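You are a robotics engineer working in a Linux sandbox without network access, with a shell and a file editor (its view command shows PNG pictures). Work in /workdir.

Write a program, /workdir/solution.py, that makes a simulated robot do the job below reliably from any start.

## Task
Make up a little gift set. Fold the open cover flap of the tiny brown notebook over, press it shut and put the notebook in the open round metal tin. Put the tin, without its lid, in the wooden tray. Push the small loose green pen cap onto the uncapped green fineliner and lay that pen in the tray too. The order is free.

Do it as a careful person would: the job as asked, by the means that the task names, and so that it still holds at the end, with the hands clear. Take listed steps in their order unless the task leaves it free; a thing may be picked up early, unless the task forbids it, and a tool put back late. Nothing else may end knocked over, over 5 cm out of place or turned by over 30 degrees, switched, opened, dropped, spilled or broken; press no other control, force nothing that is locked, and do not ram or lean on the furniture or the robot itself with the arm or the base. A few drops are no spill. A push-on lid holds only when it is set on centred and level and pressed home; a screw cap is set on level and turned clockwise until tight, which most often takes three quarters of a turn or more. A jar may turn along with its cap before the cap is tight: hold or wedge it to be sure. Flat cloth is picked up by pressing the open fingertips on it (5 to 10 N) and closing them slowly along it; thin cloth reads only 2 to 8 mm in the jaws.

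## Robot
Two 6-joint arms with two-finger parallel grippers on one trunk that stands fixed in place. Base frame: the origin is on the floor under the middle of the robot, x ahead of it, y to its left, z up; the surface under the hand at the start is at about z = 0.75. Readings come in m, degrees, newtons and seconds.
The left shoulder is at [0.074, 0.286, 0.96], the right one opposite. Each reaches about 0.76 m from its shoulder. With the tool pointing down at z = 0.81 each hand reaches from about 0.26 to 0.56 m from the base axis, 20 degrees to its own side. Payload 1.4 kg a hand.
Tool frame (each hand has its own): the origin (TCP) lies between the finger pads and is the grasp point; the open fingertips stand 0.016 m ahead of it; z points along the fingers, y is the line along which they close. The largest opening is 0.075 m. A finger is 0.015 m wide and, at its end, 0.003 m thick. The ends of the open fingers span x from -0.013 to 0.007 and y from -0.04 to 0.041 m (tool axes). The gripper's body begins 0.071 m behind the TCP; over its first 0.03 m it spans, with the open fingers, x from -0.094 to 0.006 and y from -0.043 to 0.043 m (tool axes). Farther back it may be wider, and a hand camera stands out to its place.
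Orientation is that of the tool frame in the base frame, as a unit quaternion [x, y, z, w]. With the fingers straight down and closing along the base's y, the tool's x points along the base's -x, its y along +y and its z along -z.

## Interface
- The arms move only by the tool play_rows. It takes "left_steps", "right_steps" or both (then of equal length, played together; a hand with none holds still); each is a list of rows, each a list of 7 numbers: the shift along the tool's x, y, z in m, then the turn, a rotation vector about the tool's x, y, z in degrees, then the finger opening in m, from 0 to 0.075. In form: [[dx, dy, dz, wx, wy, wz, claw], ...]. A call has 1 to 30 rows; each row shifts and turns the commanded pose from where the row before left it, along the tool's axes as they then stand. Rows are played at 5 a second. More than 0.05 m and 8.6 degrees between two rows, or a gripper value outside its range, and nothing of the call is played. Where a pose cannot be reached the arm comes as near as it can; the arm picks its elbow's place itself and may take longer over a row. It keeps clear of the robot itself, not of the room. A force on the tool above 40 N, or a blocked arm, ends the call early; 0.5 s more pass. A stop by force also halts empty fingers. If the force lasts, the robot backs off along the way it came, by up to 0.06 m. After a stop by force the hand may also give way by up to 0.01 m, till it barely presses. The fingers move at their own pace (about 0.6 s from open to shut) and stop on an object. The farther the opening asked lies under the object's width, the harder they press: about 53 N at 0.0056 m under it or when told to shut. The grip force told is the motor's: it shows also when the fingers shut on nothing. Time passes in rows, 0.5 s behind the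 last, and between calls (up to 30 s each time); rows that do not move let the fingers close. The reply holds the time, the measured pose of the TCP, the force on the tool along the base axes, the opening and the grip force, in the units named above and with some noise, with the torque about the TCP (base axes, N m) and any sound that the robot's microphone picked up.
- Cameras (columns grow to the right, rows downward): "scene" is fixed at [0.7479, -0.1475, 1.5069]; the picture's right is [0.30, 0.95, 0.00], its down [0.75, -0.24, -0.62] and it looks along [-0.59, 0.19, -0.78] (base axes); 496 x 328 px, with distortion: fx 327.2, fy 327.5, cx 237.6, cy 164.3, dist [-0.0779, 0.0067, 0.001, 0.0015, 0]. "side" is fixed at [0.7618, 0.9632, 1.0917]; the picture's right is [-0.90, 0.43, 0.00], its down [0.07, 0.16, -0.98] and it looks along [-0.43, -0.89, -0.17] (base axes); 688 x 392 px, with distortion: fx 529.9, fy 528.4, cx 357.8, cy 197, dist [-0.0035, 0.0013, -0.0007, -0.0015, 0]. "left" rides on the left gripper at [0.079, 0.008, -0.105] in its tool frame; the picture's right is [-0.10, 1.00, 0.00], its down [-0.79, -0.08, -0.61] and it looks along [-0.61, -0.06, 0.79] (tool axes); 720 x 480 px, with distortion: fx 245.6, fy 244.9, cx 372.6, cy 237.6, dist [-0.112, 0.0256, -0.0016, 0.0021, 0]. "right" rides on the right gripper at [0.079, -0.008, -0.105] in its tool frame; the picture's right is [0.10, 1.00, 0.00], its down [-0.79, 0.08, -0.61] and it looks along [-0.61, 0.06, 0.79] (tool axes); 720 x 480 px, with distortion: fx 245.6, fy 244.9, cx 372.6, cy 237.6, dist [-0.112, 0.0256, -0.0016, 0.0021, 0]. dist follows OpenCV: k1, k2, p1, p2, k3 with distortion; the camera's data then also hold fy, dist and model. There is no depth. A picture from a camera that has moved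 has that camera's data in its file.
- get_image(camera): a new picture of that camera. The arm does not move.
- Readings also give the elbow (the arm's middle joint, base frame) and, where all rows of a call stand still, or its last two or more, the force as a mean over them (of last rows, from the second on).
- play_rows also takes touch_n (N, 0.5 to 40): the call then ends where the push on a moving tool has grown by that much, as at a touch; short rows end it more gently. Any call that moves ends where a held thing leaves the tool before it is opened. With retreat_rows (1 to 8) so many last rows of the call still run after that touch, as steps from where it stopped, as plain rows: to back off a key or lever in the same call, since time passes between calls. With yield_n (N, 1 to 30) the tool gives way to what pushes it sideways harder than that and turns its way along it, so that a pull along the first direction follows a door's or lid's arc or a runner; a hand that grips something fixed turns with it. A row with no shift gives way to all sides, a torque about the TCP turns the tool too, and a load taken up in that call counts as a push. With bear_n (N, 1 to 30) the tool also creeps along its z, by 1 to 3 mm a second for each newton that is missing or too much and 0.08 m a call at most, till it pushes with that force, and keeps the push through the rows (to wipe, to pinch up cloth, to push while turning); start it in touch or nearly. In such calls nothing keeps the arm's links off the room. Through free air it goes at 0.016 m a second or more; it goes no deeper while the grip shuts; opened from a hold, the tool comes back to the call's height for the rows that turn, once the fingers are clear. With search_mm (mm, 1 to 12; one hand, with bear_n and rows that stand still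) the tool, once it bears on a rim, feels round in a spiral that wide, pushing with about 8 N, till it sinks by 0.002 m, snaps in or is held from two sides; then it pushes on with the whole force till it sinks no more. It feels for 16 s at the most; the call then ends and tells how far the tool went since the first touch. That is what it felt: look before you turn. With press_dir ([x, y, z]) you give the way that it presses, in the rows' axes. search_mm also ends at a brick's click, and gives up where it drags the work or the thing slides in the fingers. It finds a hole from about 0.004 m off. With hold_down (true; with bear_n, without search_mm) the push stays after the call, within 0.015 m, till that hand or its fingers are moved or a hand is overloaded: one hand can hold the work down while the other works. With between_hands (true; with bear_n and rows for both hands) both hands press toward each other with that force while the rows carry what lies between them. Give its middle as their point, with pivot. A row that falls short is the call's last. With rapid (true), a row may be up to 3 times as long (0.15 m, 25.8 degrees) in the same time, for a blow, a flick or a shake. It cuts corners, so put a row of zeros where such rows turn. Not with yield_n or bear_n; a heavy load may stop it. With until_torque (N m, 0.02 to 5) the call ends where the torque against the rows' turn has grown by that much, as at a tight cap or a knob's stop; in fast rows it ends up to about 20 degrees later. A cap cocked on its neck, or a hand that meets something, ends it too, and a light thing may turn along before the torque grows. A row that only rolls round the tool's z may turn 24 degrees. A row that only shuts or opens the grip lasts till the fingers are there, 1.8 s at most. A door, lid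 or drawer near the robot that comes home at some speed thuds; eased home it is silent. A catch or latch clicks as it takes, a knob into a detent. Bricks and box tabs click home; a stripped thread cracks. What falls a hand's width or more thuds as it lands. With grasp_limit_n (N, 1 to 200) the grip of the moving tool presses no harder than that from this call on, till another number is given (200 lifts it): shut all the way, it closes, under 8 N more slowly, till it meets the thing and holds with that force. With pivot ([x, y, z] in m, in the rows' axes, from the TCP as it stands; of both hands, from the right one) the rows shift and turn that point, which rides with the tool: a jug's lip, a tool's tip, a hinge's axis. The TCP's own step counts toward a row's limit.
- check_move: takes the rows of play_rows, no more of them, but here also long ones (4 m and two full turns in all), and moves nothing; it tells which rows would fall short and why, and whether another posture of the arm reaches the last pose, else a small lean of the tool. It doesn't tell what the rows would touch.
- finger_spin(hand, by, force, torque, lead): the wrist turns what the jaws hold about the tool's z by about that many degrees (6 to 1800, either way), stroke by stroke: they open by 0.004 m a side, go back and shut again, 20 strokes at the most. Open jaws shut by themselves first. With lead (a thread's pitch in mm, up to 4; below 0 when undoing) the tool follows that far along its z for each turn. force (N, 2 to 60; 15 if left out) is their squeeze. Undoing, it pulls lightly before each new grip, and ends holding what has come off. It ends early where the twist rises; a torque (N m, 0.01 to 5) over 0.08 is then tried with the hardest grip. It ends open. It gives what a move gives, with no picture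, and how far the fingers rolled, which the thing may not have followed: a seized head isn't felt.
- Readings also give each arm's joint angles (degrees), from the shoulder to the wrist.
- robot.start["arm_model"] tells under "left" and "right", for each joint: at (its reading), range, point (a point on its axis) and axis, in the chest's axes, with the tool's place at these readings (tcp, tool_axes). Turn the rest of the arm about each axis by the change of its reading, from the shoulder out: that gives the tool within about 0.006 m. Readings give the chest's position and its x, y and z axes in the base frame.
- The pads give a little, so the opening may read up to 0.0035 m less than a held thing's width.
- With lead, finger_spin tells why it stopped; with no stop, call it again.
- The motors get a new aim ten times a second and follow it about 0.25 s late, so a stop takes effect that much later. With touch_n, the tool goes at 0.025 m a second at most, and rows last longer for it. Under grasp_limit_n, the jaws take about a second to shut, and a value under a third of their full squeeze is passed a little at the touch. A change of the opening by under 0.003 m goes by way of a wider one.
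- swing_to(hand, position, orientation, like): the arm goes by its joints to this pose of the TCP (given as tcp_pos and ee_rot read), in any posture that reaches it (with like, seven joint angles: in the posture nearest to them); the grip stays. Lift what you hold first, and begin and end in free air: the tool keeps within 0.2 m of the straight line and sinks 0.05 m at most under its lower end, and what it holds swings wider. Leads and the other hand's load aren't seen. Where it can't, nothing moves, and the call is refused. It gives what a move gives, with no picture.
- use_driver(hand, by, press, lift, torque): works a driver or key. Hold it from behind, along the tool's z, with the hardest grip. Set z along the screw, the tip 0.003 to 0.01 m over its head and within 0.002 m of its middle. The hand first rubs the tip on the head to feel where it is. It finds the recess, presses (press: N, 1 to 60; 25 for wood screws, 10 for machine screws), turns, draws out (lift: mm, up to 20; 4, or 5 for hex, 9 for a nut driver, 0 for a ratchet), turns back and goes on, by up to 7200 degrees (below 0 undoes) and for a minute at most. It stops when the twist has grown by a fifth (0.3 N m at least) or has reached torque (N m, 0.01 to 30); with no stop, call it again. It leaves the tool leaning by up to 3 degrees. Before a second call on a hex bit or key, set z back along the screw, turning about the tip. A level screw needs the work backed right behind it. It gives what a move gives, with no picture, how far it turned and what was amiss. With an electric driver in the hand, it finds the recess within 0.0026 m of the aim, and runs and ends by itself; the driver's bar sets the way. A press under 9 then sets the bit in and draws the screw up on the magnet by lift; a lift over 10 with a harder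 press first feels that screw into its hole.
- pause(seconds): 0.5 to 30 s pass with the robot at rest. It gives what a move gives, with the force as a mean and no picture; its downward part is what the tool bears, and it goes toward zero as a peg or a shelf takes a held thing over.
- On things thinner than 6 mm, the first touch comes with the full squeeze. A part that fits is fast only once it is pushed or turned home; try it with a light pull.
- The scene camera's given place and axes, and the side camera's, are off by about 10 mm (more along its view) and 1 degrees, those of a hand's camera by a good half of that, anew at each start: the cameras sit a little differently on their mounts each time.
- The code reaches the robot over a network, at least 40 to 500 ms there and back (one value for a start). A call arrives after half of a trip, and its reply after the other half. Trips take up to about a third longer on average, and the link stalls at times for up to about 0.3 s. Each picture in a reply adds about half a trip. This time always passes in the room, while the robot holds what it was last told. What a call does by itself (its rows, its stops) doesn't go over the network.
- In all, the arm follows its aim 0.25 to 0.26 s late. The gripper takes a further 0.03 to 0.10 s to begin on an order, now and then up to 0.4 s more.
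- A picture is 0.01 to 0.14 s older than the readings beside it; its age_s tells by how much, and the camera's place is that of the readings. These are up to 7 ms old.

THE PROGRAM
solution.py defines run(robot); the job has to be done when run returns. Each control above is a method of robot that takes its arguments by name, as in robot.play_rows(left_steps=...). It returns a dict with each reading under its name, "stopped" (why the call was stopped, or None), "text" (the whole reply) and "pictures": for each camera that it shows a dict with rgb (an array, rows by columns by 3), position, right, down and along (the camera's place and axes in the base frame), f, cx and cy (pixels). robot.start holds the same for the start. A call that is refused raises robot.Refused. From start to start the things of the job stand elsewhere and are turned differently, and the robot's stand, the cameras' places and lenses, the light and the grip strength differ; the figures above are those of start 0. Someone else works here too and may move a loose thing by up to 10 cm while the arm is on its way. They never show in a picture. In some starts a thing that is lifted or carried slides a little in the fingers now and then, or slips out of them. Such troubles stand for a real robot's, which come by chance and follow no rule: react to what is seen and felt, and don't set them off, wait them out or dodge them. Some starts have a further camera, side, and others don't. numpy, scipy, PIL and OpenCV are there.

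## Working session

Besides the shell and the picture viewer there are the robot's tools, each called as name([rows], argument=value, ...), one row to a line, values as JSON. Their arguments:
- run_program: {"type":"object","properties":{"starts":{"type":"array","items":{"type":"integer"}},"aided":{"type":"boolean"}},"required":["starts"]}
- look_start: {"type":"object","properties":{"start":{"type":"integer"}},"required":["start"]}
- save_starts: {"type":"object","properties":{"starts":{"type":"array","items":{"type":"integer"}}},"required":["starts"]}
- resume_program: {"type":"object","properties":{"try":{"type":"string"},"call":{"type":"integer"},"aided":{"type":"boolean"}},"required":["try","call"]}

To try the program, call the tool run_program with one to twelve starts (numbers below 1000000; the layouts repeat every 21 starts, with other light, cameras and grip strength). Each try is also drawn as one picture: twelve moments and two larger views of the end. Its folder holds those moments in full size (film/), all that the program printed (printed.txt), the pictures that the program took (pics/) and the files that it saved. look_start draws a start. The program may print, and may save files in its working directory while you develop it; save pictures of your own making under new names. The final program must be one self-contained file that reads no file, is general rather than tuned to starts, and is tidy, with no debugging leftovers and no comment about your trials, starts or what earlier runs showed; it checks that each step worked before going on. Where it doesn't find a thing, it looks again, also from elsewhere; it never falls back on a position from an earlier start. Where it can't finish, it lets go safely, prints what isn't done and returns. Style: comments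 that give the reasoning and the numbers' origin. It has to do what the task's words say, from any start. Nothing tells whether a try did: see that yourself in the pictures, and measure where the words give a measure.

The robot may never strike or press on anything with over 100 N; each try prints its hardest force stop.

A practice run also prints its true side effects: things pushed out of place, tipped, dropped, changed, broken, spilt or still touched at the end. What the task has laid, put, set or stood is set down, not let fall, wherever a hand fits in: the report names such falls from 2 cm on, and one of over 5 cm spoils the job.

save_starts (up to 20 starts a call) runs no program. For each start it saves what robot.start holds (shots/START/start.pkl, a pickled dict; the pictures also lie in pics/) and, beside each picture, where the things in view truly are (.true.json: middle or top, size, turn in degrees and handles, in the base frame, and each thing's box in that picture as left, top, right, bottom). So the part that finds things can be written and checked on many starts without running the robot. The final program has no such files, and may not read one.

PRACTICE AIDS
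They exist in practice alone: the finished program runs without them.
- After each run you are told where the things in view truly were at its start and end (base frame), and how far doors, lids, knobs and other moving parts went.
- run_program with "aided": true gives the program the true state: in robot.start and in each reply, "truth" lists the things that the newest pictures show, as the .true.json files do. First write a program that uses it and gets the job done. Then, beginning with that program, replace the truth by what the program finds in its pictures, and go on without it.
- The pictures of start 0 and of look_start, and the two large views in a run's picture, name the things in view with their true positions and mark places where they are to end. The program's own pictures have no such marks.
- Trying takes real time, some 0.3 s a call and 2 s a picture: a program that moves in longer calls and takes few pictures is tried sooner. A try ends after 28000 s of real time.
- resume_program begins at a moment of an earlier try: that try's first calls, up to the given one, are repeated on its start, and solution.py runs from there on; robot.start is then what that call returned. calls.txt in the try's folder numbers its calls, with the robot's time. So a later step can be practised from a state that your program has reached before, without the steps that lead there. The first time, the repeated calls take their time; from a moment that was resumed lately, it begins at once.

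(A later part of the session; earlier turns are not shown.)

```bash
cd /workdir && cat src/c_arm.py
```

```text
# ---------------------------------------------------------------- moving

# How far a command has to lead each joint before it overcomes its friction and moves.
FRICTION = np.radians([0.22, 0.7, 0.35, 0.2, 0.3, 0.25])
GAINS = np.array([80, 80, 80, 10, 10, 10])      # N m per rad of that lead: the force readings against it
STIFFNESS = 400     # N per m that a command lies under the tool

# The robot refuses to bring these points of fingers, body, wrist and camera within 0.04 m of the
# plate that its arms stand on. Points and plate were fitted to the answers of check_move.
GUARDED = np.vstack([box((0, 0), (-0.037, 0.037), [-0.015]), box((-0.085, -0.002), (-0.052, 0.052), [-0.075]),
                     box((-0.06, -0.03), (-0.015, 0.015), (-0.14, -0.2)), [[0.03, 0, -0.14], [0.09, 0, -0.14]]])


def gap_to_robot(tools):
    """How much nearer to the plate, or to the posts on it, a hand in each of these poses may come."""
    x, _, z = np.moveaxis(carried(tools, GUARDED), -1, 0)
    return np.minimum(np.hypot(np.maximum(x - 0.135, 0), np.maximum(z - 0.845, 0)), x - 0.05).min(axis=-1) - 0.04


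class Arm:
    """One arm. Goals are true poses of the point between the fingertips."""

    def __init__(self, rig, side):
        self.rig, self.side = rig, side
        self.sign = 1 if side == "left" else -1
        self.chain = Chain(rig.reading["arm_model"][side], np.array(rig.reading["chest position"]))
        self.errors, self.mount = Errors(), None
        self.command = self.read
        self.opening = OPEN
        self.swing, self.last_angle = 0.0, self.q[0]
        self.astray = False                     # whether a move was cut short, which leaves the command unsure
        self.wariness = 0.0                     # more distance from the robot itself, once a move was refused
        self.load, self.grasp = None, None      # the kind of thing held, and the tool's pose in its frame

    def value(self, name):
        return np.array(self.rig.reading[f"{self.side}_{name}"])

    @property
    def q(self):
        return np.radians(self.value("joint angles"))[JOINTS]

    @property
    def read(self):
        return pose(self.value("tcp_pos"), Rotation.from_quat(self.value("ee_rot")).as_matrix()) @ pose(UP * TIP)

    @property
    def pose(self):
        return self.errors.correction(self.chain.forward(self.q), self.swing) @ self.read

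    @property
    def load_pose(self):
        return self.pose @ inverse(self.grasp)

    @property
    def width(self):
        return float(self.value("gripper_width"))

    @property
    def force(self):
        return self.value("mean force" if f"{self.side}_mean force" in self.rig.reading else "force")

    def note_swing(self):
        """Follow which side of its play the first joint leans on."""
        self.swing = np.clip(self.swing + (self.q[0] - self.last_angle) / 0.002, -1, 1)
        self.last_angle = self.q[0]

    def joints_for(self, goal):
        """The readings that go with a true pose."""
        q = self.chain.posture(goal)
        for _ in range(3):
            q = self.chain.posture(inverse(self.errors.correction(self.chain.forward(q), 0)) @ goal)
        return q

    def strain(self, tools):
        """What each of these poses costs: zero if it is easy, infinite if it leaves no room for the last
        corrections. The elbow counts as at its end at 30 degrees, 5 mm short of full reach."""
        q = self.chain.posture(pose(-self.errors.base) @ tools) - self.errors.offsets
        low, high = self.chain.limits.T.copy()
        low[2] = np.radians(30)
        room = np.degrees(np.minimum(q - low, high - q))
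        cost, possible = np.full(room.shape[:-1], np.inf), room.min(axis=-1) > 5
        gap = np.minimum(gap_to_robot(self.chain.tools(q[possible])), gap_to_robot(tools[possible]) + 0.015) - self.wariness
        cost[possible] = (np.sum(np.maximum(0, (25 - room[possible]) / 12) ** 2, axis=-1)
                          + np.where(gap > 0.006, np.maximum(0, (0.035 - gap) / 0.006) ** 2, np.inf))
        return cost

    def rows_through(self, commands):
        """Rows that take the command through these poses. They are steps of the TCP in its own axes,
        of at most 0.05 m and 8.6 degrees."""
        rows = []
        for command in commands:
            step = pose(UP * TIP) @ inverse(self.command) @ command @ pose(-UP * TIP)
            shift, angles = step[:3, 3], rotvec(step[:3, :3])
            count = int(max(np.linalg.norm(shift) / 0.049, np.linalg.norm(angles) / np.radians(8.5))) + 1
            rows += [(np.r_[shift @ turn(angles * part / count), np.degrees(angles)] / count).tolist() + [self.opening]
                     for part in range(count)]
            self.command = command
        return rows

    def path(self, goal, speed):
        """Commands that take the tool along a straight line, bent round the robot itself, each joint led by
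        its friction. The tool turns as its joints would turn it, so the wrist never passes the end of its range."""
        q_start, q_end = self.chain.posture(self.read), self.joints_for(goal)
        start, end = self.read, self.chain.tools(q_end)
        sweep = np.abs(q_end - q_start)
        sweep = sweep[0] + abs(np.sum((q_end - q_start)[1:4])) + sweep[4] + sweep[5]
        count = int(max(np.linalg.norm((end - start)[:3, 3]) / (0.2 * speed), sweep / np.radians(7))) + 1    # 0.2 s a row
        commands, q, lead = [], q_start, 0.0
        for share in np.arange(1, count + 1) / count:
            T = pose((start + share * (end - start))[:3, 3], self.chain.tools(q_start + share * (q_end - q_start))[:3, :3])
            wanted = min(0.025 + self.wariness, (1 - share) * gap_to_robot(start) + share * gap_to_robot(end))
            while gap_to_robot(T) < wanted - 0.002:
                T[0, 3] += 0.002
            q, before = self.chain.posture(T), q
            lead = np.clip(lead + 3 * (q - before), -FRICTION, FRICTION)
            commands.append(self.chain.tools(np.clip(q + lead, *self.chain.limits.T)))
        return commands

    def play(self, commands, rest=0, **options):
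        rows = self.rows_through(list(commands))
        rows += [[0.0] * 6 + [self.opening]] * rest
        return self.rig.play({self: rows}, **options)

    def move(self, goal, speed=0.18, rest=0, **options):
        return self.play(self.path(goal, speed), rest, **options)

    @property
    def jacobian(self):
        T, points, axes = self.chain.forward(self.q)
        return np.vstack([np.cross(axes, T[:3, 3] - points).T, axes.T])

    def pushing(self, command, force):
        """A command, led on by just what each joint needs for the tool to push with this much more force."""
        return self.chain.tools(self.chain.posture(command) + force @ self.jacobian[:3] / GAINS)

    def nudged(self, goal, free=True):
        """The command moved by what the tool lacks to a goal close by. A joint that has to move
        also gets most of its friction's lead at once, or it would stick for several steps."""
        J = self.jacobian
        to_joints = np.linalg.solve(J.T @ J + 1e-4 * np.eye(6), J.T)
        lack = difference(goal, self.pose)
        needed, lead = to_joints @ lack, to_joints @ difference(self.command, self.read)
        slack = np.maximum(0, 0.7 * FRICTION - lead * np.sign(needed))
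        step = 0.8 * lack + free * J @ (slack * np.clip(needed / np.radians(0.3), -1, 1))
        return pose(self.command[:3, 3] + step[:3], turn(step[3:]) @ self.command[:3, :3])

    def easing(self):
        """Commands that take a push off the tool, a little at a time."""
        back = difference(self.read, self.command)
        return [pose(self.command[:3, 3] + share * back[:3], turn(share * back[3:]) @ self.command[:3, :3])
                for share in np.arange(1, 9) / 8]

    def reach(self, goal, tolerance=0.0015, speed=0.1):
        """Move, then work off what friction and load have left. Tells whether the tool got there."""
        if np.abs(difference(goal, self.pose) / np.repeat([0.008, 0.05], 3)).max() > 1:
            self.move(goal, speed)
        for _ in range(8):
            if np.linalg.norm(goal[:3, 3] - self.pose[:3, 3]) < tolerance:
                return True
            self.play([self.nudged(goal)])
            DEV_arm(self, "nudge", goal)
        return False

    def lower(self, goal, below=0.005, press=1.6):
        """Come straight down toward a goal in small steps till something bears the tool with this
        force; returns how far over the goal that was. The force reading is too rough for this, but
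        the arm is a soft spring: it falls behind its command by more than it did in free air."""
        free_lag = most_lag = 0.011     # what friction alone can cause
        moving = True
        for _ in range(40):
            height = self.pose[2, 3]
            if height < goal[2, 3] - below:
                break
            step = np.clip(moving * (height - goal[2, 3]) / 3, 0.003, 0.008)
            self.play([self.nudged(at_height(goal, height - step), moving)])
            DEV_arm(self, "lower", goal)
            moving, lag = self.pose[2, 3] < height - 0.4 * step, (self.read - self.command)[2, 3]
            if moving:
                free_lag = min(lag, most_lag)
            elif lag > (free_lag if height < goal[2, 3] + 0.006 else most_lag) + press / STIFFNESS:
                break
        return self.pose[2, 3] - goal[2, 3]

    def grip(self, opening, force=200):
        self.opening = opening
        self.play([], rest=5, grasp_limit_n=force)

    def look(self):
        view = View(self.rig.robot.get_image(camera=self.side)["pictures"][self.side], self)
        DEV_view(view)
        return view


class Rig:
    """The robot, its newest readings and its two arms."""

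    def __init__(self, robot):
        self.robot, self.reading = robot, robot.start
        self.left, self.right = Arm(self, "left"), Arm(self, "right")
        self.arms = [self.left, self.right]
        self.sounds = ""

    def other(self, arm):
        return self.right if arm is self.left else self.left

    def play(self, rows, **options):
        """Play rows for one arm or both. Whatever cuts them short is trouble."""
        count = max(map(len, rows.values()))
        padded = {arm: own + [[0.0] * 6 + [arm.opening]] * (count - len(own)) for arm, own in rows.items()}
        for first in range(0, count, 30):
            steps = {f"{arm.side}_steps": own[first:first + 30] for arm, own in padded.items()}
            self.reading = self.robot.play_rows(**steps, **options)
            self.sounds += str(self.reading.get("heard") or "")
            for arm in self.arms:
                arm.note_swing()
            reason = self.reading["stopped"] or next((key for key in self.reading if "out of reach" in key), None)
            if reason:
                for arm in rows:
                    arm.astray = True
                    arm.wariness += 0.005 * ("robot's body" in self.reading["text"])
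                    if count > 1:
                        arm.command = arm.read
                raise Trouble(f"the move ended early ({reason})")

    def regain(self):
        """Rows count from the last command. Where that is unsure, set it anew to where the hand is."""
        for arm in self.arms:
            if arm.astray:
                here = arm.read
                try:
                    self.reading = self.robot.swing_to(hand=arm.side, position=arm.value("tcp_pos").tolist(),
                                                       orientation=arm.value("ee_rot").tolist(),
                                                       like=arm.value("joint angles").tolist())
                    arm.command, arm.astray = here, False
                except self.robot.Refused:
                    print(f"The {arm.side} hand is too near the robot to be commanded anew.")


# Poses from which the left hand surveys the desk; the right hand's are their mirror images.
# They spread over the working space and turn each wrist joint both ways, so that the errors can be
# told apart. x, y, height over the desk (m); yaw, pitch, roll (degrees).
SURVEY = [(0.36, 0.26, 0.20, 10, 0, 0), (0.48, 0.24, 0.13, -35, 15, -18), (0.44, 0.18, 0.19, -85, 0, 12),
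          (0.34, 0.12, 0.10, -70, 18, 20), (0.32, 0.07, 0.17, -25, -4, -5), (0.44, 0.10, 0.09, 25, 5, -20),
          (0.52, 0.06, 0.16, 0, 22, 0), (0.43, 0.0, 0.09, -45, 7, 0), (0.36, -0.06, 0.14, -100, 15, 0),
          (0.40, -0.04, 0.19, 15, 8, -22)]


def parking_pose(arm):
    return pose([0.30, 0.40 * arm.sign, TABLE + 0.20], pointing_down(0.0))


def survey_poses(arm):
    for x, y, height, *angles in SURVEY:
        yaw, pitch, roll = np.radians(angles)
        yield pose([x, y * arm.sign, TABLE + height], pointing_down(yaw * arm.sign, pitch, roll * arm.sign))


def survey(rig):
    """Pictures of the desk from both hands. A pose that an arm fails to reach is left out."""
    def went(arm, goal):
        for speed in (0.18, 0.06):      # in a quick move the force reading may run away and stop the arm
            try:
                arm.move(goal, speed, rest=1)
                return True
            except Trouble as trouble:
                print(f"While looking round: {trouble}."); DEV("TROUBLE survey", trouble)
                rig.regain()
        return False

    views = []
    for arm in rig.arms:
        went(rig.other(arm), parking_pose(rig.other(arm)))
        views += [arm.look() for goal in survey_poses(arm) if went(arm, goal)]
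    return views
```

```bash
cd /workdir && cat src/d_plan.py
```

```text
# ---------------------------------------------------------------- planning

WALLS = {TIN: TIN_WALL, WOODEN_TRAY: TRAY_WALL}
CLUTTER_HEIGHT = 0.03   # taken for whatever else lies on the mat

# A finger, measured on pictures: height over its tip, how far it reaches toward the tool's -x, thickness.
FINGER = [(0.0, 0.0015, 0.002), (0.012, 0.011, 0.004), (0.027, 0.023, 0.0065), (0.05, 0.045, 0.015)]
BODY, CAMERA = box((-0.094, 0.006), (-0.05, 0.05), [-0.087]), box((0.065, 0.092), (-0.02, 0.02), [-0.11])


def fingers(opening):
    """The two fingers as lumps, in the tool's axes."""
    return [np.array([(x, side * (opening / 2 + y), -height) for height, back, thickness in FINGER
                      for x in (0.007, -back) for y in (0, thickness)]) for side in (-1, 1)]


def hand_points(opening):
    """Points on the outside of fingers, body and camera, in the tool's axes."""
    return np.vstack([*fingers(opening), BODY, CAMERA])


def agreed_places(seen):
    """Of sightings in the order of time: the place on which most agree, as the nearest picture shows it.
    Then, if the thing was moved afterwards, its new place."""
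    chosen = []
    while len(seen) > len(chosen):
        places = np.array([one.middle for one in seen])
        agree = np.linalg.norm(places - places[:, None], axis=2) < 0.015
        best = np.argmax(agree.sum(axis=1) - [one.distance for one in seen])
        chosen.append(seen[best])
        seen = [one for one in seen[np.flatnonzero(agree[best])[-1] + 1:]
                if 0.025 < np.linalg.norm(one.middle - places[best]) < 0.13]
    return chosen


class Desk:
    """Where the things of the job were last seen, and where the mat is bare."""

    CORNER, CELL = np.array([0.05, -0.6]), 0.004

    def __init__(self, views):
        self.poses, taken = {}, []
        for kind in (OPEN_BOOK, TIN, WOODEN_TRAY, BARE_PEN, LOOSE_CAP):
            seen = [one for view in views for one in sightings(view, kind, doubt=0.005) if one.in_sight > 0.85]
            for one in agreed_places(seen):
                self.note(kind, one.pose)
                taken.append((kind, self.poses[kind]))
        x, y = np.meshgrid(*(corner + self.CELL * np.arange(300) for corner in self.CORNER))
        self.grid = grid = np.stack([x, y, np.full_like(x, TABLE)], axis=-1)
        votes = 0
        for view in views:
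            ballot = cv2.fillPoly(2 * view.colours.mat.astype(np.float32) - 1, [GRIPPER_IN_VIEW], 0)
            votes = votes + sample(ballot, view.pixels(grid))
        labels, stats = cv2.connectedComponentsWithStats((votes > 0).astype(np.uint8), connectivity=4)[1:3]
        bare = labels == 1 + stats[1:, cv2.CC_STAT_AREA].argmax()
        mat = cv2.fillConvexPoly(np.zeros(bare.shape, np.uint8), cv2.convexHull(np.argwhere(bare)[:, ::-1]), 1) > 0
        for kind, T in taken:       # seen at a slant, a thing hides about its height of mat
            bare |= mat & (kind.beside(apply(inverse(T), grid)) < 0.008 + kind.middle[2] + kind.size[2] / 2)
        self.maps = {"edge": self.depth(mat)}
        self.maps["clutter"] = self.depth(bare | (self.maps["edge"] < 0.02))     # the mat's edge is ragged

    def depth(self, area):
        return self.CELL * cv2.distanceTransform(area.astype(np.uint8), cv2.DIST_L2, 5)

    def note_clutter(self, points):
        """Keep away from these points from now on."""
        for point in points:
            self.maps["clutter"] = np.minimum(self.maps["clutter"], np.linalg.norm((self.grid - point)[..., :2], axis=-1))

    def distance_to(self, name, points):
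        """How far points lie from the mat's "edge" or from the "clutter" on it."""
        column, row = np.moveaxis(np.clip((points[..., :2] - self.CORNER) / self.CELL + 0.5, 0, 299).astype(int), -1, 0)
        return self.maps[name][row, column]

    def holds(self, container, points):
        """Whether all these points lie over the container."""
        return container in self.poses and np.all(container.beside(apply(inverse(self.poses[container]), points)) < 0)

    def inside(self, kind, container):
        """Whether a thing lies within a container's walls, as near as a picture tells: to 3 mm, in the dark tin to 7."""
        points = apply(inverse(self.poses[container]) @ self.poses[kind], kind.footprint)
        DEV("   inside", kind.name, mm(container.beside(points).max() + WALLS[container]))
        return container.beside(points).max() < (0.007 if container is TIN else 0.003) - WALLS[container]

    def pose_of(self, states):
        return next((self.poses[kind] for kind in states if kind in self.poses), None)

    def riding_with(self, kind):
        """A thing, and what lies in it."""
        full = kind is TIN and SHUT_BOOK in self.poses and self.holds(TIN, self.poses[SHUT_BOOK][:3, 3])
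        return [kind, SHUT_BOOK] if full else [kind]

    def move(self, kind, T):
        """Note that a thing has come to this pose, with what lies in it."""
        riders = {one: T @ inverse(self.poses[kind]) @ self.poses[one] for one in self.riding_with(kind)[1:]}
        for one, new in {kind: T, **riders}.items():
            self.poses[one] = new
            self.note(one, new)

    def floor_under(self, kind, point):
        return (TABLE + TRAY_FLOOR * (kind is not WOODEN_TRAY and self.holds(WOODEN_TRAY, point))
                + TIN_FLOOR * (kind not in (TIN, WOODEN_TRAY) and self.holds(TIN, point)))

    def note(self, kind, T):
        """Keep a thing's pose, laid flat. One that looks alike both ways round keeps the way it had."""
        middle, yaw = apply(T, kind.middle * [1, 1, 0]), heading(T[:3, 0])
        if kind is TIN:
            yaw = 0.0
        elif kind in (SHUT_BOOK, WOODEN_TRAY) and self.poses.get(kind, T)[:3, 0] @ T[:3, 0] < 0:
            yaw += np.pi
        flat = pose(middle, turn(UP * yaw)) @ pose(-kind.middle)
        self.poses[kind] = at_height(flat, self.floor_under(kind, middle) + kind.rest)

    def room(self, points, ignoring):
        """How far points are from hitting anything. Tin and tray are walls round a hollow."""
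        room = np.maximum(self.distance_to("clutter", points), points[..., 2] - TABLE - CLUTTER_HEIGHT)
        for kind, T in self.poses.items():
            if kind is not ignoring:
                local = apply(inverse(T), points)
                beside = kind.beside(local)
                if kind in WALLS:
                    beside = np.maximum(beside, -beside - WALLS[kind])
                room = np.minimum(room, np.maximum(beside, local[..., 2] - kind.middle[2] - kind.size[2] / 2))
        return room

    def bare_round(self, points, ignoring):
        """How far the bare mat reaches round points."""
        bare = np.minimum(self.distance_to("edge", points), self.distance_to("clutter", points))
        for kind, T in self.poses.items():
            if kind not in ignoring:
                bare = np.minimum(bare, kind.beside(apply(inverse(T), points)))
        return bare

    def cost(self, arm, tools, opening, ignoring=None):
        """What it costs an arm to come down to each of these poses, in strain and in want of room."""
        if tools.size > 60000:      # a few thousand poses at a time keep the memory small
            return np.concatenate([self.cost(arm, half, opening, ignoring) for half in np.array_split(tools, 2)])
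        cost = np.maximum(arm.strain(tools), arm.strain(pose(UP * 0.05) @ tools))
        possible = np.isfinite(cost)
        if possible.any():
            room = self.room(carried(tools[possible], hand_points(opening)), ignoring).min(axis=-1)
            camera = carried(tools[possible], CAMERA).mean(axis=-2)     # behind x = 0.2 the robot's plate is in its view
            cost[possible] += crowding(room) + np.maximum(0, (0.2 - camera[:, 0]) / 0.015) ** 2
        return cost

    def free_places(self, kind, near):
        """Choices of where to lay a thing on the bare mat, near a point and well away from the desk's edge."""
        places = np.array([pose([x, y, TABLE + kind.rest], turn(UP * yaw)) @ pose(-kind.middle * [1, 1, 0])
                           for x in np.arange(0.24, 0.55, 0.02) for y in np.arange(-0.24, 0.25, 0.02) for yaw in YAWS[::2]])
        points = carried(places, kind.footprint)
        bare = self.bare_round(points, self.riding_with(kind)).min(axis=1)
        cost = (crowding(bare / 3) + crowding(self.distance_to("edge", points).min(axis=1) / 6)
                + 10 * np.linalg.norm(points.mean(axis=1)[:, :2] - near[:2], axis=1))
        return Choices(places, np.where(bare > 0.005, cost, np.inf)).best(2500)


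def crowding(room):
    """The cost of a gap. The hand is placed to about 2 mm, so 8 mm are free and no gap is very dear."""
    return np.maximum(0, (0.008 - room) / 0.0025) ** 2


class Choices:
    """Poses to choose from, each with a cost."""

    def __init__(self, poses, costs=0.0):
        self.poses = np.reshape(poses, (-1, 4, 4))
        self.costs = np.broadcast_to(np.ravel(costs), len(self.poses))

    def best(self, count):
        order = np.argsort(self.costs)[:count]
        return Choices(self.poses[order], self.costs[order])


YAWS = np.radians(np.arange(0, 360, 15))
PITCHES = np.radians([-10, 0, 10, 20, 30, 40, 50])       # each 10 degrees add about 45 mm to the reach


def graded(grasps):
    """Grasps, the upright ones preferred: the more the fingers lean, the less of their tips touches."""
    grasps = np.array(grasps)
    return Choices(grasps, (np.arcsin(grasps[:, 2, 0]) / np.radians(25)) ** 2)


def from_above(kind, x, yaw, pitch):
    """The grasp across a thing's x axis with the fingers' lower corner on the desk."""
    return pose([x, kind.middle[1], 0.007 * max(0, np.sin(pitch)) - kind.rest], pointing_down(yaw, pitch))


class Handling:
    """How a thing is taken: the grasps, its width there, the opening to take it, how much wider
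    the jaws go to leave it, and the squeeze (N)."""

    def __init__(self, grasps, width, taking, leaving, squeeze):
        self.grasps, self.width, self.squeeze = graded(grasps), width, squeeze
        self.taking, self.leaving = taking, leaving

    def fits(self, opening):
        return -0.003 < opening - self.width < 0.005        # the pads give by up to 3 mm


def by_the_barrel(kind, *places):
    """Gripped at the first of these places along it, near its middle, unless another is much easier."""
    handling = Handling([from_above(kind, x, yaw, pitch) for x in places for yaw in (0, np.pi) for pitch in PITCHES],
                        2 * kind.rest, 0.026, 0.008, 200)
    handling.grasps.costs = handling.grasps.costs + 100 * np.abs(handling.grasps.poses[:, 0, 3] - places[0])
    return handling


# With its charm the notebook spans 68 mm along one diagonal, and the tin is 71 mm wide inside.
# So it goes in tilted, with the plain corner of that diagonal first.
DIAGONAL = unit(CHARM * [1, 1, 0])
BOOK_CENTRE = 0.0035 * DIAGONAL
BOOK_TILT = turn(np.radians(15) * np.cross(DIAGONAL, UP))

HANDLING = {
    BARE_PEN: by_the_barrel(BARE_PEN, -0.05, -0.02, -0.07, -0.09),
    CAPPED_PEN: by_the_barrel(CAPPED_PEN, -0.042, -0.025, -0.06, -0.08),
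    LOOSE_CAP: by_the_barrel(LOOSE_CAP, 0.013),
    # Across its width, which leaves the fingers room in the tin, and gently: its covers are card.
    # Upright fingers widen toward one side only, so they take it beside what will be the tin's middle.
    SHUT_BOOK: Handling([from_above(SHUT_BOOK, BOOK_CENTRE[0] + np.cos(yaw) * (0.015 * pitch - 0.005), yaw, pitch)
                         for yaw in (0, np.pi) for pitch in PITCHES], 2 * BOOK_HALF[1], 0.054, 0.010, 10),
    # The tin is wider than the jaws open: pinch its wall, with the tips clear of the notebook.
    TIN: Handling([pose(R=turn(UP * yaw)) @ pose([0.008 * pitch - 0.004, side * (TIN_RADIUS - TIN_WALL / 2), 0.015], pointing_down(0, pitch))
                   for yaw in YAWS for side in (-1, 1) for pitch in PITCHES], TIN_WALL, 0.019, 0.010, 200),
}


def book_places(desk):
    """Choices for the notebook: in the middle of the tin, any way round."""
    return Choices([desk.poses[TIN] @ pose(UP * TIN_FLOOR, turn(UP * yaw)) @ pose(-BOOK_CENTRE) for yaw in YAWS])


def tin_places(desk):
    """Choices for the tin: snug in a corner of the tray, or the pen would not fit beside it."""
    corner = TRAY_HALF - TRAY_WALL - TIN_RADIUS
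    places = np.array([desk.poses[WOODEN_TRAY] @ pose([*corner * (i, j), TRAY_FLOOR], turn(UP * yaw))
                       for i in (-1, 1) for j in (-1, 1) for yaw in YAWS])
    if CAPPED_PEN not in desk.poses:
        return Choices(places)
    return Choices(places, crowding(CAPPED_PEN.beside(apply(inverse(desk.poses[CAPPED_PEN]), places[:, :3, 3])) - TIN_RADIUS) / 4)


def pen_places(desk):
    """Choices for the pen: on the tray's floor, as far as can be from its walls and the tin. The hand
    may roll it a little about its axis to reach farther."""
    tray = desk.poses[WOODEN_TRAY]
    turns = np.array([pose(R=turn(UP * yaw)) @ pose(-CAPPED_PEN.middle * [1, 1, 0])
                      for yaw in np.radians(np.r_[-40:41:4, 140:221:4])])
    shifts = np.array([pose([x, y, TRAY_FLOOR + CAP_RADIUS])
                       for x in np.linspace(-0.03, 0.03, 21) for y in np.linspace(-0.039, 0.039, 27)])
    places = shifts[:, None] @ turns
    axis = carried(places, np.outer(np.linspace(-BARREL, CAP_LENGTH, 19), [1, 0, 0]))
    tin = desk.poses.get(TIN, np.eye(4))
    if not desk.holds(WOODEN_TRAY, tin[:3, 3]):     # keep the nearest corner for it
        tin = min(tin_places(desk).poses, key=lambda place: place[0, 3])
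    room = np.minimum(-WOODEN_TRAY.beside(axis) - TRAY_WALL, TIN.beside(apply(inverse(tin) @ tray, axis)))
    flat = Choices(tray @ places, 2 * crowding(room.min(axis=-1) - CAP_RADIUS)).best(150)
    rolls = np.radians([-40, -30, -20, -10, 0, 10, 20, 30, 40])
    return Choices(flat.poses[:, None] @ np.array([pose(R=turn([roll, 0, 0])) for roll in rolls]),
                   flat.costs[:, None] - flat.costs[0] + (rolls / np.radians(20)) ** 2)


def way_in(desk, kind, place):
    """The poses through which a thing goes to its place in the tin or the tray. The first is at the
    height at which it is carried, and from the one before the last it is lowered till it stands."""
    if kind is SHUT_BOOK:       # its low corner draws the light tin along, which leaves all the play to the charm
        return [place @ pose(along * DIAGONAL + UP * height, R) for along, height, R in (
            (0.005, 0.038, BOOK_TILT), (0.005, 0.022, BOOK_TILT), (-0.004, 0.020, BOOK_TILT),
            (-0.003, 0.012, np.eye(3)), (-0.0025, 0.0, np.eye(3)))]
    if kind is TIN:             # down well clear of the tray's walls, then close over its floor into the corner
        tray = desk.poses[WOODEN_TRAY]
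        outward = tray[:3, :3] @ (np.sign(apply(inverse(tray), place[:3, 3])) * [1, 1, 0])
        return [shifted(place, along * outward + UP * height)
                for along, height in ((-0.01, 0.03), (-0.01, 0.007), (0.003, 0.007), (0.002, 0.0))]
    return [shifted(place, UP * 0.033), place]


def placing_costs(desk, kind, arm, grasps, places):
    """What it costs to set a thing down: one row for each place, one column for each grasp."""
    cost = places.costs[:, None] + desk.cost(arm, places.poses[:, None] @ grasps, HANDLING[kind].width + 0.005, kind)
    if kind is SHUT_BOOK:
        cost += desk.cost(arm, places.poses[:, None] @ pose(UP * 0.03, BOOK_TILT) @ grasps, 0.0, kind)
    return cost


def ways_to(desk, kind, arms, places):
    """For each arm its grasps, each with the cost of the best place that it can bring the thing to."""
    grasps = HANDLING[kind].grasps
    return {arm: Choices(grasps.poses, grasps.costs + placing_costs(desk, kind, arm, grasps.poses, places).min(axis=0))
            for arm in arms}


def taking_costs(desk, kind, arm, grasps, places):
    """What it costs to take a thing up and go on: one row for each place, one column for each grasp."""
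    return grasps.costs + desk.cost(arm, places[:, None] @ grasps.poses, HANDLING[kind].taking, kind)


def cheapest(desk, kind, ways):
    """The cost, the arm and the grasp of the best of these ways from where the thing lies."""
    costs = {arm: taking_costs(desk, kind, arm, grasps, desk.poses[kind][None])[0] for arm, grasps in ways.items()}
    arm = min(costs, key=lambda arm: costs[arm].min())
    return costs[arm].min(), arm, ways[arm].poses[costs[arm].argmin()]


def stopovers(desk, kind, ways, near):
    """Choices of where to lay a thing on the mat so that one of these ways is open from there."""
    places = desk.free_places(kind, near)
    onward = [taking_costs(desk, kind, arm, grasps.best(40), places.poses).min(axis=1) for arm, grasps in ways.items()]
    return Choices(places.poses, places.costs + np.min(onward, axis=0)).best(200)


def filling_cost(desk, arms, place):
    """What it would cost to bring the notebook into the tin if that stood at this place."""
    desk = copy.copy(desk)
    desk.poses = {**desk.poses, TIN: pose(place)}
    return cheapest(desk, SHUT_BOOK, ways_to(desk, SHUT_BOOK, arms, book_places(desk)))[0]


# For capping, the right hand takes the pen and the left the cap, each with its camera on the side
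# where they meet. They then lean 30 degrees apart about the pen's axis, so that the cameras pass
# each other and see nib and mouth from two sides.
PEN_GRASP, CAP_GRASP = from_above(BARE_PEN, -0.04, np.pi, 0), from_above(LOOSE_CAP, 0.017, 0, 0)
PEN_LEAN, CAP_LEAN = (pose(R=turn([np.radians(angle), 0, 0])) for angle in (-30, 30))
FIRST_GAP = 0.036       # between shoulder and mouth while they are lined up: the nib and the clip just clear


def capping_place(desk, rig):
    """Where the pen's shoulder is held for capping: easy for both arms, and low over bare mat."""
    places = np.array([pose([x, y, TABLE + 0.048], turn(UP * yaw)) for x in np.arange(0.26, 0.5, 0.015)
                       for y in np.arange(-0.2, 0.15, 0.02) for yaw in np.radians(np.arange(180, 271, 5))])
    points = carried(places, np.outer(np.linspace(-BARREL, FIRST_GAP + CAP_LENGTH, 10), [1, 0, 0]))
    cost = crowding(desk.distance_to("edge", points).min(axis=1) / 5)
    cost += 0.3 * crowding(np.maximum(0, desk.bare_round(points, [BARE_PEN, LOOSE_CAP]).min(axis=1) / 2))
    # The cap runs straightest where the left arm's first joint alone moves it: across its reach.
    outward = unit(places[:, :2, 3] - rig.left.chain.shoulder[:2])
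    cost += (np.sum(outward * places[:, :2, 0], axis=1) / 0.25) ** 2
    for gap in (FIRST_GAP + 0.02, 0.0, -0.06):     # under the push the commands lead the hands by 60 mm
        cost += desk.cost(rig.right, places @ pose([max(0, -gap), 0, 0]) @ PEN_LEAN @ PEN_GRASP, 0.02, BARE_PEN) / 2
        cost += desk.cost(rig.left, places @ pose([gap, 0, 0]) @ CAP_LEAN @ CAP_GRASP, 0.02, LOOSE_CAP) / 2
    DEV("station cost", cost.min().round(2), mm(places[cost.argmin()][:3, 3]), dg(heading(places[cost.argmin()][:3, 0])))
    return places[cost.argmin()]
```

```bash
cd /workdir && cat src/dev.py; cat tools/lg.sh tools/sum.sh; grep -n "TROUBLE" runs/029_start1{1,4,7}/printed.txt | cut -c1-200
```

```text
import pickle, time, os, traceback
np.set_printoptions(precision=4, suppress=True, linewidth=200)
_LOG=[None]
def DEV(*a):
    if _LOG[0] is None: print(*a)
    else: print(*a,file=_LOG[0],flush=True)
def mm(v): return np.round(1000*np.asarray(v),1)
def dg(v): return np.round(np.degrees(v),1)
_KNOWN=('_tcp_pos','_ee_rot','_force','mean force','_ft_torque','_gripper_width','_joint angles','_elbow','z of')
class DevRobot:
    def __init__(s,robot):
        s.robot=robot; s.start=robot.start; s.Refused=robot.Refused; s.n=0; s.truth=robot.start.get('truth'); s.t=0
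        _LOG[0]=open('log.txt','w'); _DEVR[0]=s
    def __getattr__(s,f):
        def call(**kw):
            if s.n>800: raise RuntimeError('budget')
            r=getattr(s.robot,f)(**kw); s.n+=1; s.t=r.get('t',s.t)
            ex={k:v for k,v in r.items() if not k.endswith(_KNOWN) and k not in('text','t','truth','taken','pictures','chest position','chest axes') and v is not None}
            if ex and not (f=='check_move' and 'short' not in r['text']): DEV('   call',s.n,f,'t',s.t,ex)
            s.truth=r.get('truth'); return r
        return call
_DEVR=[None]
def DEV_true(*names):
    s=_DEVR[0]
    if not s.truth: return
    out=[]
    for n in names:
        c=[t for t in s.truth if t['name']==n and (n!='pen cap' or abs(t['yaw']+123)>0.5 and t['size'][0]==0.011) and (n!='fineliner pen' or t['size'][2]==0.141)]
        t=max(c,key=lambda t:t['centre'][1]) if c else None
        out.append(t)
    DEV('   TRUE',*[f"{n.split()[-1]} "+('-' if not t else f"{t['now']}" if 'now' in t else f"{mm(t['centre']).astype(int)} y{t.get('yaw')} t{t.get('tilt')} f{t['foot_top_z'][0]}") for n,t in zip(names,out)])
    return out
def DEV_calib(arms,x,angles,pixels,tips):
    DEV('calib n',len(angles),'good',(np.abs(angles)<0.003).sum(),'med mrad',np.median(np.abs(angles)*1000).round(2),'tip px',pixels.round(1),'marks',len(tips)//3,np.percentile(np.linalg.norm(tips.reshape(-1,3),axis=1)*1000,[50,90]).round(1),mm(x[40:]))
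    for a in arms:
        e=a.errors; DEV('  dq',dg(e.offsets),'base',mm(e.base),'cam',mm(e.mount_shift),dg(rotvec(e.mount_turn)),'sag',e.sag.round(2),'play',np.degrees(e.play).round(2))
def DEV_save(name,obj):
    pickle.dump(obj,open(f'{_DEVR[0].n:03d}_{name}.pkl','wb'))
def _plain(o):
    return {k:v for k,v in o.__dict__.items() if k not in ('rig','values','colours','edges','covered')}
def DEV_view(view,tag=''):
    if _DEVR[0] is not None: DEV_save(f'view_{view.side}_{tag}',_plain(view))
def unview(d):
    v=View.__new__(View); v.__dict__.update(d); v.gain=mat_gain(v.rgb); v.colours=Colours(cv2.GaussianBlur(v.values,(0,0),0.9),246*v.gain); v.covered=np.zeros(v.rgb.shape[:2],bool); return v
def _kinds(): return {k.name:k for k in globals().values() if isinstance(k,Kind)}
DEV_NAMES={'pen':['fineliner pen'],'cap':['pen cap'],'capped pen':['fineliner pen','pen cap'],'tin':['round tin'],'tray':['wooden display tray'],'shut notebook':['tiny notebook','tiny notebook cover','tiny notebook charm'],'open notebook':['tiny notebook','tiny notebook cover']}
def DEV_state(rig,name,desk=None):
    DEV('CHECKPOINT',name,'call',_DEVR[0].n,'t',_DEVR[0].t)
    extra=desk and dict(_plain(desk),poses={k.name:T for k,T in desk.poses.items()})
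    pickle.dump(dict(n=_DEVR[0].n,extra=extra,reading={k:v for k,v in rig.reading.items() if k!='pictures'},arms=[{k:(_plain(v) if k in('chain','errors') else v.name if isinstance(v,Kind) else v) for k,v in _plain(a).items()} for a in rig.arms]),open(f'ck_{name}.pkl','wb'))
def DEV_restore(robot,path):
    d=pickle.load(open(path,'rb')); rig=Rig.__new__(Rig); rig.robot=robot; rig.reading=d['reading']; rig.arms=[]; rig.sounds=''
    for s in d['arms']:
        a=Arm.__new__(Arm); a.wariness=0; a.astray=False; a.__dict__.update(s); a.rig=rig; a.load=_kinds().get(s.get('load'))
        a.chain=Chain.__new__(Chain); a.chain.__dict__.update(s['chain']); a.errors=Errors(); a.errors.__dict__.update(s['errors']); rig.arms.append(a)
    rig.left,rig.right=rig.arms
    if robot is not None: robot.n=d['n']
    desk=None
    if d['extra'] and 'poses' in d['extra']:
        desk=Desk.__new__(Desk); desk.__dict__.update(d['extra']); desk.poses={_kinds()[n]:T for n,T in desk.poses.items()}
    return rig,desk
def DEV_spot(view,kind,seen,known):
    if _LOG[0] is None: return
    DEV(f'   spot[{_DEVR[0].n}]',kind.name,'NOT SEEN' if not seen else f'{mm(seen.middle)} yaw {dg(heading(seen.pose[:3,0]))} sc {seen.score:.2f} {seen.in_sight:.2f} moved {None if known is None else mm(seen.middle-apply(known,kind.middle))}')
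def DEV_arm(a,tag='',goal=None):
    T=a.pose
    DEV(f'[{_DEVR[0].n} {_DEVR[0].t}]',tag,a.side,'p',mm(T[:3,3]),*(() if goal is None else ('err',mm(T[:3,3]-goal[:3,3]),dg(rotvec(T[:3,:3]@goal[:3,:3].T)))),'lag',mm(a.read[:3,3]-a.command[:3,3]),'F',a.force.round(1),'w',mm(a.width),a.value('gripper_force'))

def overlay(v,lumps,outs=(),size=400,frame=np.eye(4),text='',pad=12,centre=None,half=None,gain=1.3):
    P=[v.pixels(apply(frame,l)) for l in lumps]; A=np.vstack(P+[o.pixels for o in outs]).clip([-20,-20],[740,500])
    c=(A.min(0)+A.max(0))/2 if centre is None else np.array(centre); h=half or np.ptp(A,axis=0).max()/2+pad; k=size/2/h
    M=np.array([[k,0,size/2-k*c[0]],[0,k,size/2-k*c[1]]])
    im=cv2.warpAffine(np.clip(v.rgb[:,:,::-1]*gain,0,255).astype(np.uint8),M,(size,size),flags=cv2.INTER_CUBIC)
    f=lambda p:((p@M[:,:2].T+M[:,2])*16).clip(-1e6,1e6).astype(np.int32)
    for l in lumps:
        L=apply(inverse(v.camera)@frame,l); h=L[cv2.convexHull((L[:,:2]/np.maximum(L[:,2:],1e-3)).astype(np.float32),returnPoints=False)[:,0]]
        t=np.linspace(0,1,8)[:,None,None]; h=(h*(1-t)+np.roll(h,-1,0)*t).transpose(1,0,2).reshape(-1,3)
        cv2.polylines(im,[f(v.pixels_of_local(h))],True,(255,255,255),1,cv2.LINE_AA,4)
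    for o in outs:
        for p,fr in zip(f(o.pixels),o.free): cv2.circle(im,tuple(map(int,p)),16,(0,0,255) if fr else (255,0,255),-1,cv2.LINE_AA,4)
    cv2.putText(im,str(text),(4,16),0,0.5,(0,255,255),1); return im

def DEV_fit(view,kind,T,angle,outline,score,in_sight):
    if _DEVR[0] is None or _LOG[0] is None: return
    n=_DEVR[0].n
    DEV(f'   fit[{n}]',view.side,kind.name,mm(T[:3,3]),'yaw',dg(heading(T[:3,0])),'tilt',dg(np.arcsin(T[2,:2])),'par',round(angle*57.3,1),'sc',round(score,2),round(in_sight,2))
    os.makedirs('fits',exist_ok=True)
    cv2.imwrite(f'fits/{n:04d}_{view.side}_{kind.name.replace(" ","_")}.jpg',overlay(view,placed(kind.shape,T,angle),[outline] if outline else [],pad=25,text=f'{n} {view.side} {kind.name} {score:.2f}'))

def DEV_look(arm,kind):
    if _DEVR[0].truth is not None: arm.look(); DEV_true(*DEV_NAMES[kind.name])
def DEV_rel(c,tag):
    left,right,place=c.left,c.right,c.place
    DEV(f'[{_DEVR[0].n}]', tag, mm(c.mouth), dg((inverse(right.load_pose) @ left.load_pose)[1:3, 0]), 'F', (left.force @ place[:3, 0]).round(1),(right.force @ place[:3, 0]).round(1), 'lead', mm((left.command - left.read)[:3, 3] @ place[:3, :3]).round(), mm((right.command - right.read)[:3, 3] @ place[:3, :3]).round())
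def DEV_capping(c): pass
#!/bin/bash
# lg.sh run [grep -v pattern]
d=$(ls -d /workdir/runs/$1* | tail -1)
grep -Ev "${2:-xxxxx}" $d/log.txt | sed -E 's/np.float64//g; s/array//g; s/ +/ /g; s/\[ /[/g; s/ \]/]/g' | cut -c1-${3:-200}
#!/bin/bash
for d in /workdir/runs/$1_*; do echo "== $(basename $d): $(grep -E 'CHECKPOINT|TROUBLE|Error' $d/log.txt | grep -v 'POINT trouble' | sed -E 's/CHECKPOINT (\w+) call ([0-9]+).*/\1@\2/' | tr '\n' ' ')"; done
```

```bash
cd /workdir && tools/sum.sh 029; n=$(grep -n "TROUBLE" runs/029_start14/log.txt | head -1 | cut -d: -f1); tools/lg.sh 029_start14 'xxxx' 170 | sed -n "$((n-32)),$((n+2))p" | grep -v "fit\["
```

```text
== 029_start11: calib@42 fold@63 notebook@98 tin@134 lined@239 TROUBLE the move ended early (stopped in row 3 (left hand): the arm was blocked; the commanded pose is now the measured one) lined@386 cap@452 pen@491 TROUBLE the capped pen was not seen twice in one place 
== 029_start12: calib@42 fold@66 notebook@101 tin@135 lined@226 cap@275 pen@319 
== 029_start13: calib@42 fold@63 notebook@99 tin@133 lined@219 cap@274 pen@316 
== 029_start14: calib@42 fold@65 TROUBLE the shut notebook met something 15 mm over its place notebook@155 tin@193 lined@283 cap@333 TROUBLE the capped pen has not come to lie in the tray pen@425 
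== 029_start15: calib@42 fold@63 TROUBLE the move ended early (stopped in row 19 (right hand): the held thing left the tool; the commanded pose is now the measured one) tin@144 lined@205 cap@246 pen@296 
== 029_start16: calib@42 fold@62 notebook@93 tin@131 lined@190 cap@236 pen@273 
== 029_start17: calib@42 fold@65 notebook@98 tin@134 lined@193 TROUBLE the cap did not snap home lined@315 cap@371 pen@407 
== 029_start18: calib@42 fold@63 notebook@96 tin@127 lined@189 
== 029_start19: calib@42 fold@65 notebook@100 tin@140 lined@200 cap@255 pen@302 
== 029_start20: calib@42 fold@63 notebook@102 tin@134 lined@204 cap@254 pen@296 
[75 153.9] lower right p [365.8 -42.3 759.8] err [-2.1 -1.2 9.8] [-0.4 0.3 -0.] lag [-1.4 1.5 3.4] F [-3.9 -1.6 1.5] w 54.0 0.1
[76 154.8] lower right p [366.3 -42.6 756.5] err [-1.6 -1.5 6.5] [-0.5 0.5 -0.1] lag [-2.1 0.3 3.1] F [-4.5 -2.4 1.4] w 54.0 0.1
[77 155.8] lower right p [371.1 -38.8 754.4] err [3.2 2.3 4.4] [0.5 -0.7 -0.2] lag [1.8 3.4 4.7] F [0.1 -0.9 1.9] w 54.0 0.1
[78 156.8] lower right p [368.4 -40.4 752.3] err [0.5 0.7 2.3] [0.1 -0. 0.1] lag [2.6 4.1 4.8] F [3.2 2.9 -0.5] w 54.0 0.1
[79 157.7] lower right p [368.3 -40.9 751.4] err [0.4 0.2 1.4] [0.2 -0.1 -0.] lag [2.8 4.3 6.4] F [-0.2 1.3 3.1] w 54.0 0.0
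[80 158.7] lower right p [368.4 -41. 751.1] err [0.5 0.1 1.1] [0.2 -0.1 -0.] lag [3.3 4.4 8.5] F [1. 1.4 3.7] w 54.0 0.0
[81 159.6] lower right p [368.1 -40.7 751.] err [0.2 0.4 1.] [-0. 0. 0.1] lag [3.3 4.7 10.8] F [1.1 2.2 3.1] w 54.0 0.1
[82 162.6] gripped right p [368.1 -41.7 750.7] err [0.2 -0.6 0.7] [-0.1 0.1 -0.] lag [3.4 3.7 10.5] F [-1.7 -1.2 4.3] w 37.0 13.3
 TRUE notebook [370 -32 794] y-91.0 t0 f0.791 cover -0.0 charm -70.0
 slid [-0.4 0.7 0.] [0. 0. 0.] 0.95
put shut notebook cost 2.56 [318.9 80.1 754.] 105.0 roll 0.0
 TRUE notebook [316 90 795] y16.0 t0 f0.793 cover -0.0 charm -70.0
 slid [0. -0. 0.] [0. 0. -0.] 0.99
 spot[86] tin [320. 83.3 763.] yaw 0.0 sc 0.86 0.56 moved [-0.1 -0.1 -0.5]
[88 171.5] nudge right p [320.6 82.7 790.2] err [-1.3 0. -1.5] [0. 0. 0.] lag [-2.7 0. -6.3] F [3.9 7.3 -2.6] w 36.7 13.1
[89 172.4] nudge right p [322.4 83.8 793.6] err [0.6 1.1 2.] [0. 0. -0.] lag [-3.5 -1.5 -7.9] F [-1. -1.7 -1.7] w 36.7 12.8
[90 173.5] nudge right p [322.9 83.5 793.7] err [1. 0.8 2.1] [0. 0. -0.1] lag [-2.5 -0.9 -6.2] F [1.6 2.4 -1.1] w 36.7 12.9
[91 174.4] nudge right p [323.7 83.3 792.8] err [1.8 0.7 1.2] [0.1 -0.2 -0.1] lag [-1.2 -0.2 -5.4] F [3.4 4.8 -0.5] w 36.7 12.9
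[92 175.3] nudge right p [322.7 81.2 791.] err [0.9 -1.5 -0.6] [0. 0. -0.2] lag [-0.8 -1.7 -6.4] F [2.8 4.1 -1.1] w 36.7 13.3
[93 176.3] nudge right p [322.4 82.6 792.3] err [0.5 -0.1 0.7] [0. -0. -0.] lag [-0.8 -2.8 -4.7] F [-1.7 -4.3 -1.] w 36.7 13.4
[94 178.1] way right p [322. 80.9 773.8] err [0.1 -1.7 -1.9] [-0.6 0.2 -0.3] lag [0.6 2.5 4.9] F [-0.4 -0.4 1.1] w 36.7 12.6
[95 179.2] way right p [316. 73.9 770.] err [-2.7 -0.3 -3.6] [-0.4 0.4 0.3] lag [-3.1 -1.2 -7.6] F [2.5 6.3 -3.3] w 36.7 13.1
[96 180.6] way right p [322.7 79.6 776.7] err [3.7 4.5 10.7] [1.1 -0.5 -0.1] lag [4.3 5.9 14.8] F [-4.7 -7.6 4.] w 36.7 12.7
[97 182.2] lower right p [322.1 77.1 772.8] err [2.9 1.6 18.8] [0. -0.8 -0.2] lag [6.5 6.5 16.6] F [-2.2 -5.5 4.1] w 37.0 11.3
[98 183.2] lower right p [320.4 77. 769.6] err [1.1 1.5 15.6] [-0. -0.5 0.1] lag [7.4 7.4 18.5] F [-2.5 -5.1 4.9] w 37.0 11.8
[99 184.1] lower right p [320.3 77.2 768.9] err [1.1 1.6 14.9] [0. -0.4 0.1] lag [8.4 8.6 22.] F [-0.2 -0.1 6.4] w 37.0 11.7
[99 184.1] down right p [320.3 77.2 768.9] err [1.1 1.6 14.9] [0. -0.4 0.1] lag [8.4 8.6 22.] F [-0.2 -0.1 6.4] w 37.0 11.7
 TRUE notebook [316 89 772] y16.0 t14 f0.762 cover 1.8 charm -27.5
TROUBLE the shut notebook met something 15 mm over its place
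CHECKPOINT trouble100 call 100 t 184.1
put shut notebook cost 0.79 [320. -0. 750.] 0.0 roll 0.0
```

```bash
cd /workdir && cat tools/vw.py | head -30; ls runs/029_start14 | grep view | tr '\n' ' ' | cut -c1-1500; python tools/vw.py 029_start14 83 101
```

```text
exec(open('/workdir/tools/off.py').read())
# vw.py run first last [x0 y0 x1 y1] 
run=sys.argv[1]; a,b=int(sys.argv[2]),int(sys.argv[3]); c=list(map(int,sys.argv[4:8])) or [0,0,720,480]
V=[v for v in load_views(run) if a<=int(v.name.split('_')[0])<=b]; V.sort(key=lambda v:int(v.name.split('_')[0]))
if len(V)>24: V=[V[int(i)] for i in np.linspace(0,len(V)-1,24)]
cols=2 if len(V)<=4 else 3 if len(V)<=9 else 4; w=1500//cols
mont([lab(cv2.resize((255*(v.rgb[c[1]:c[3],c[0]:c[2],::-1]/255)**0.8).astype(np.uint8),(w,w*(c[3]-c[1])//(c[2]-c[0])),interpolation=cv2.INTER_CUBIC if w>c[2]-c[0] else cv2.INTER_AREA),v.name) for v in V],cols,'/workdir/v/a.png')
003_view_left_.pkl 005_view_left_.pkl 007_view_left_.pkl 009_view_left_.pkl 011_view_left_.pkl 013_view_left_.pkl 015_view_left_.pkl 017_view_left_.pkl 019_view_left_.pkl 021_view_left_.pkl 024_view_right_.pkl 026_view_right_.pkl 028_view_right_.pkl 030_view_right_.pkl 032_view_right_.pkl 034_view_right_.pkl 036_view_right_.pkl 038_view_right_.pkl 040_view_right_.pkl 042_view_right_.pkl 044_view_right_.pkl 046_view_right_.pkl 065_view_right_.pkl 067_view_right_.pkl 069_view_right_.pkl 071_view_right_.pkl 073_view_right_.pkl 084_view_right_.pkl 086_view_right_.pkl 100_view_right_.pkl 103_view_right_.pkl 122_view_right_.pkl 126_view_right_.pkl 129_view_left_.pkl 131_view_left_.pkl 140_view_left_.pkl 142_view_left_.pkl 151_view_left_.pkl 155_view_left_.pkl 157_view_left_.pkl 159_view_left_.pkl 161_view_left_.pkl 164_view_left_.pkl 173_view_left_.pkl 175_view_left_.pkl 189_view_left_.pkl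 193_view_left_.pkl 195_view_left_.pkl 204_view_left_.pkl 206_view_left_.pkl 208_view_left_.pkl 210_view_left_.pkl 212_view_left_.pkl 214_view_left_.pkl 223_view_left_.pkl 225_view_left_.pkl 238_view_left_.pkl 244_view_right_.pkl 246_view_right_.pkl 254_view_right_.pkl 256_view_right_.pkl 258_view_left_.pkl 261_view_left_.pkl 270_view_left_.pkl 273_view_left_.pkl 274_view_right_.pkl 282_view_left_.pkl 283_view_right_.pkl 312_view_right_.pkl 318_view_right_.pkl 329_view_right_.pkl 333_view_right_.pkl 336_view_left_.pkl 338_view_left_.pkl 340_view_left_.pkl 342_view_left_.pkl 353_view_left_.pkl 355_
```

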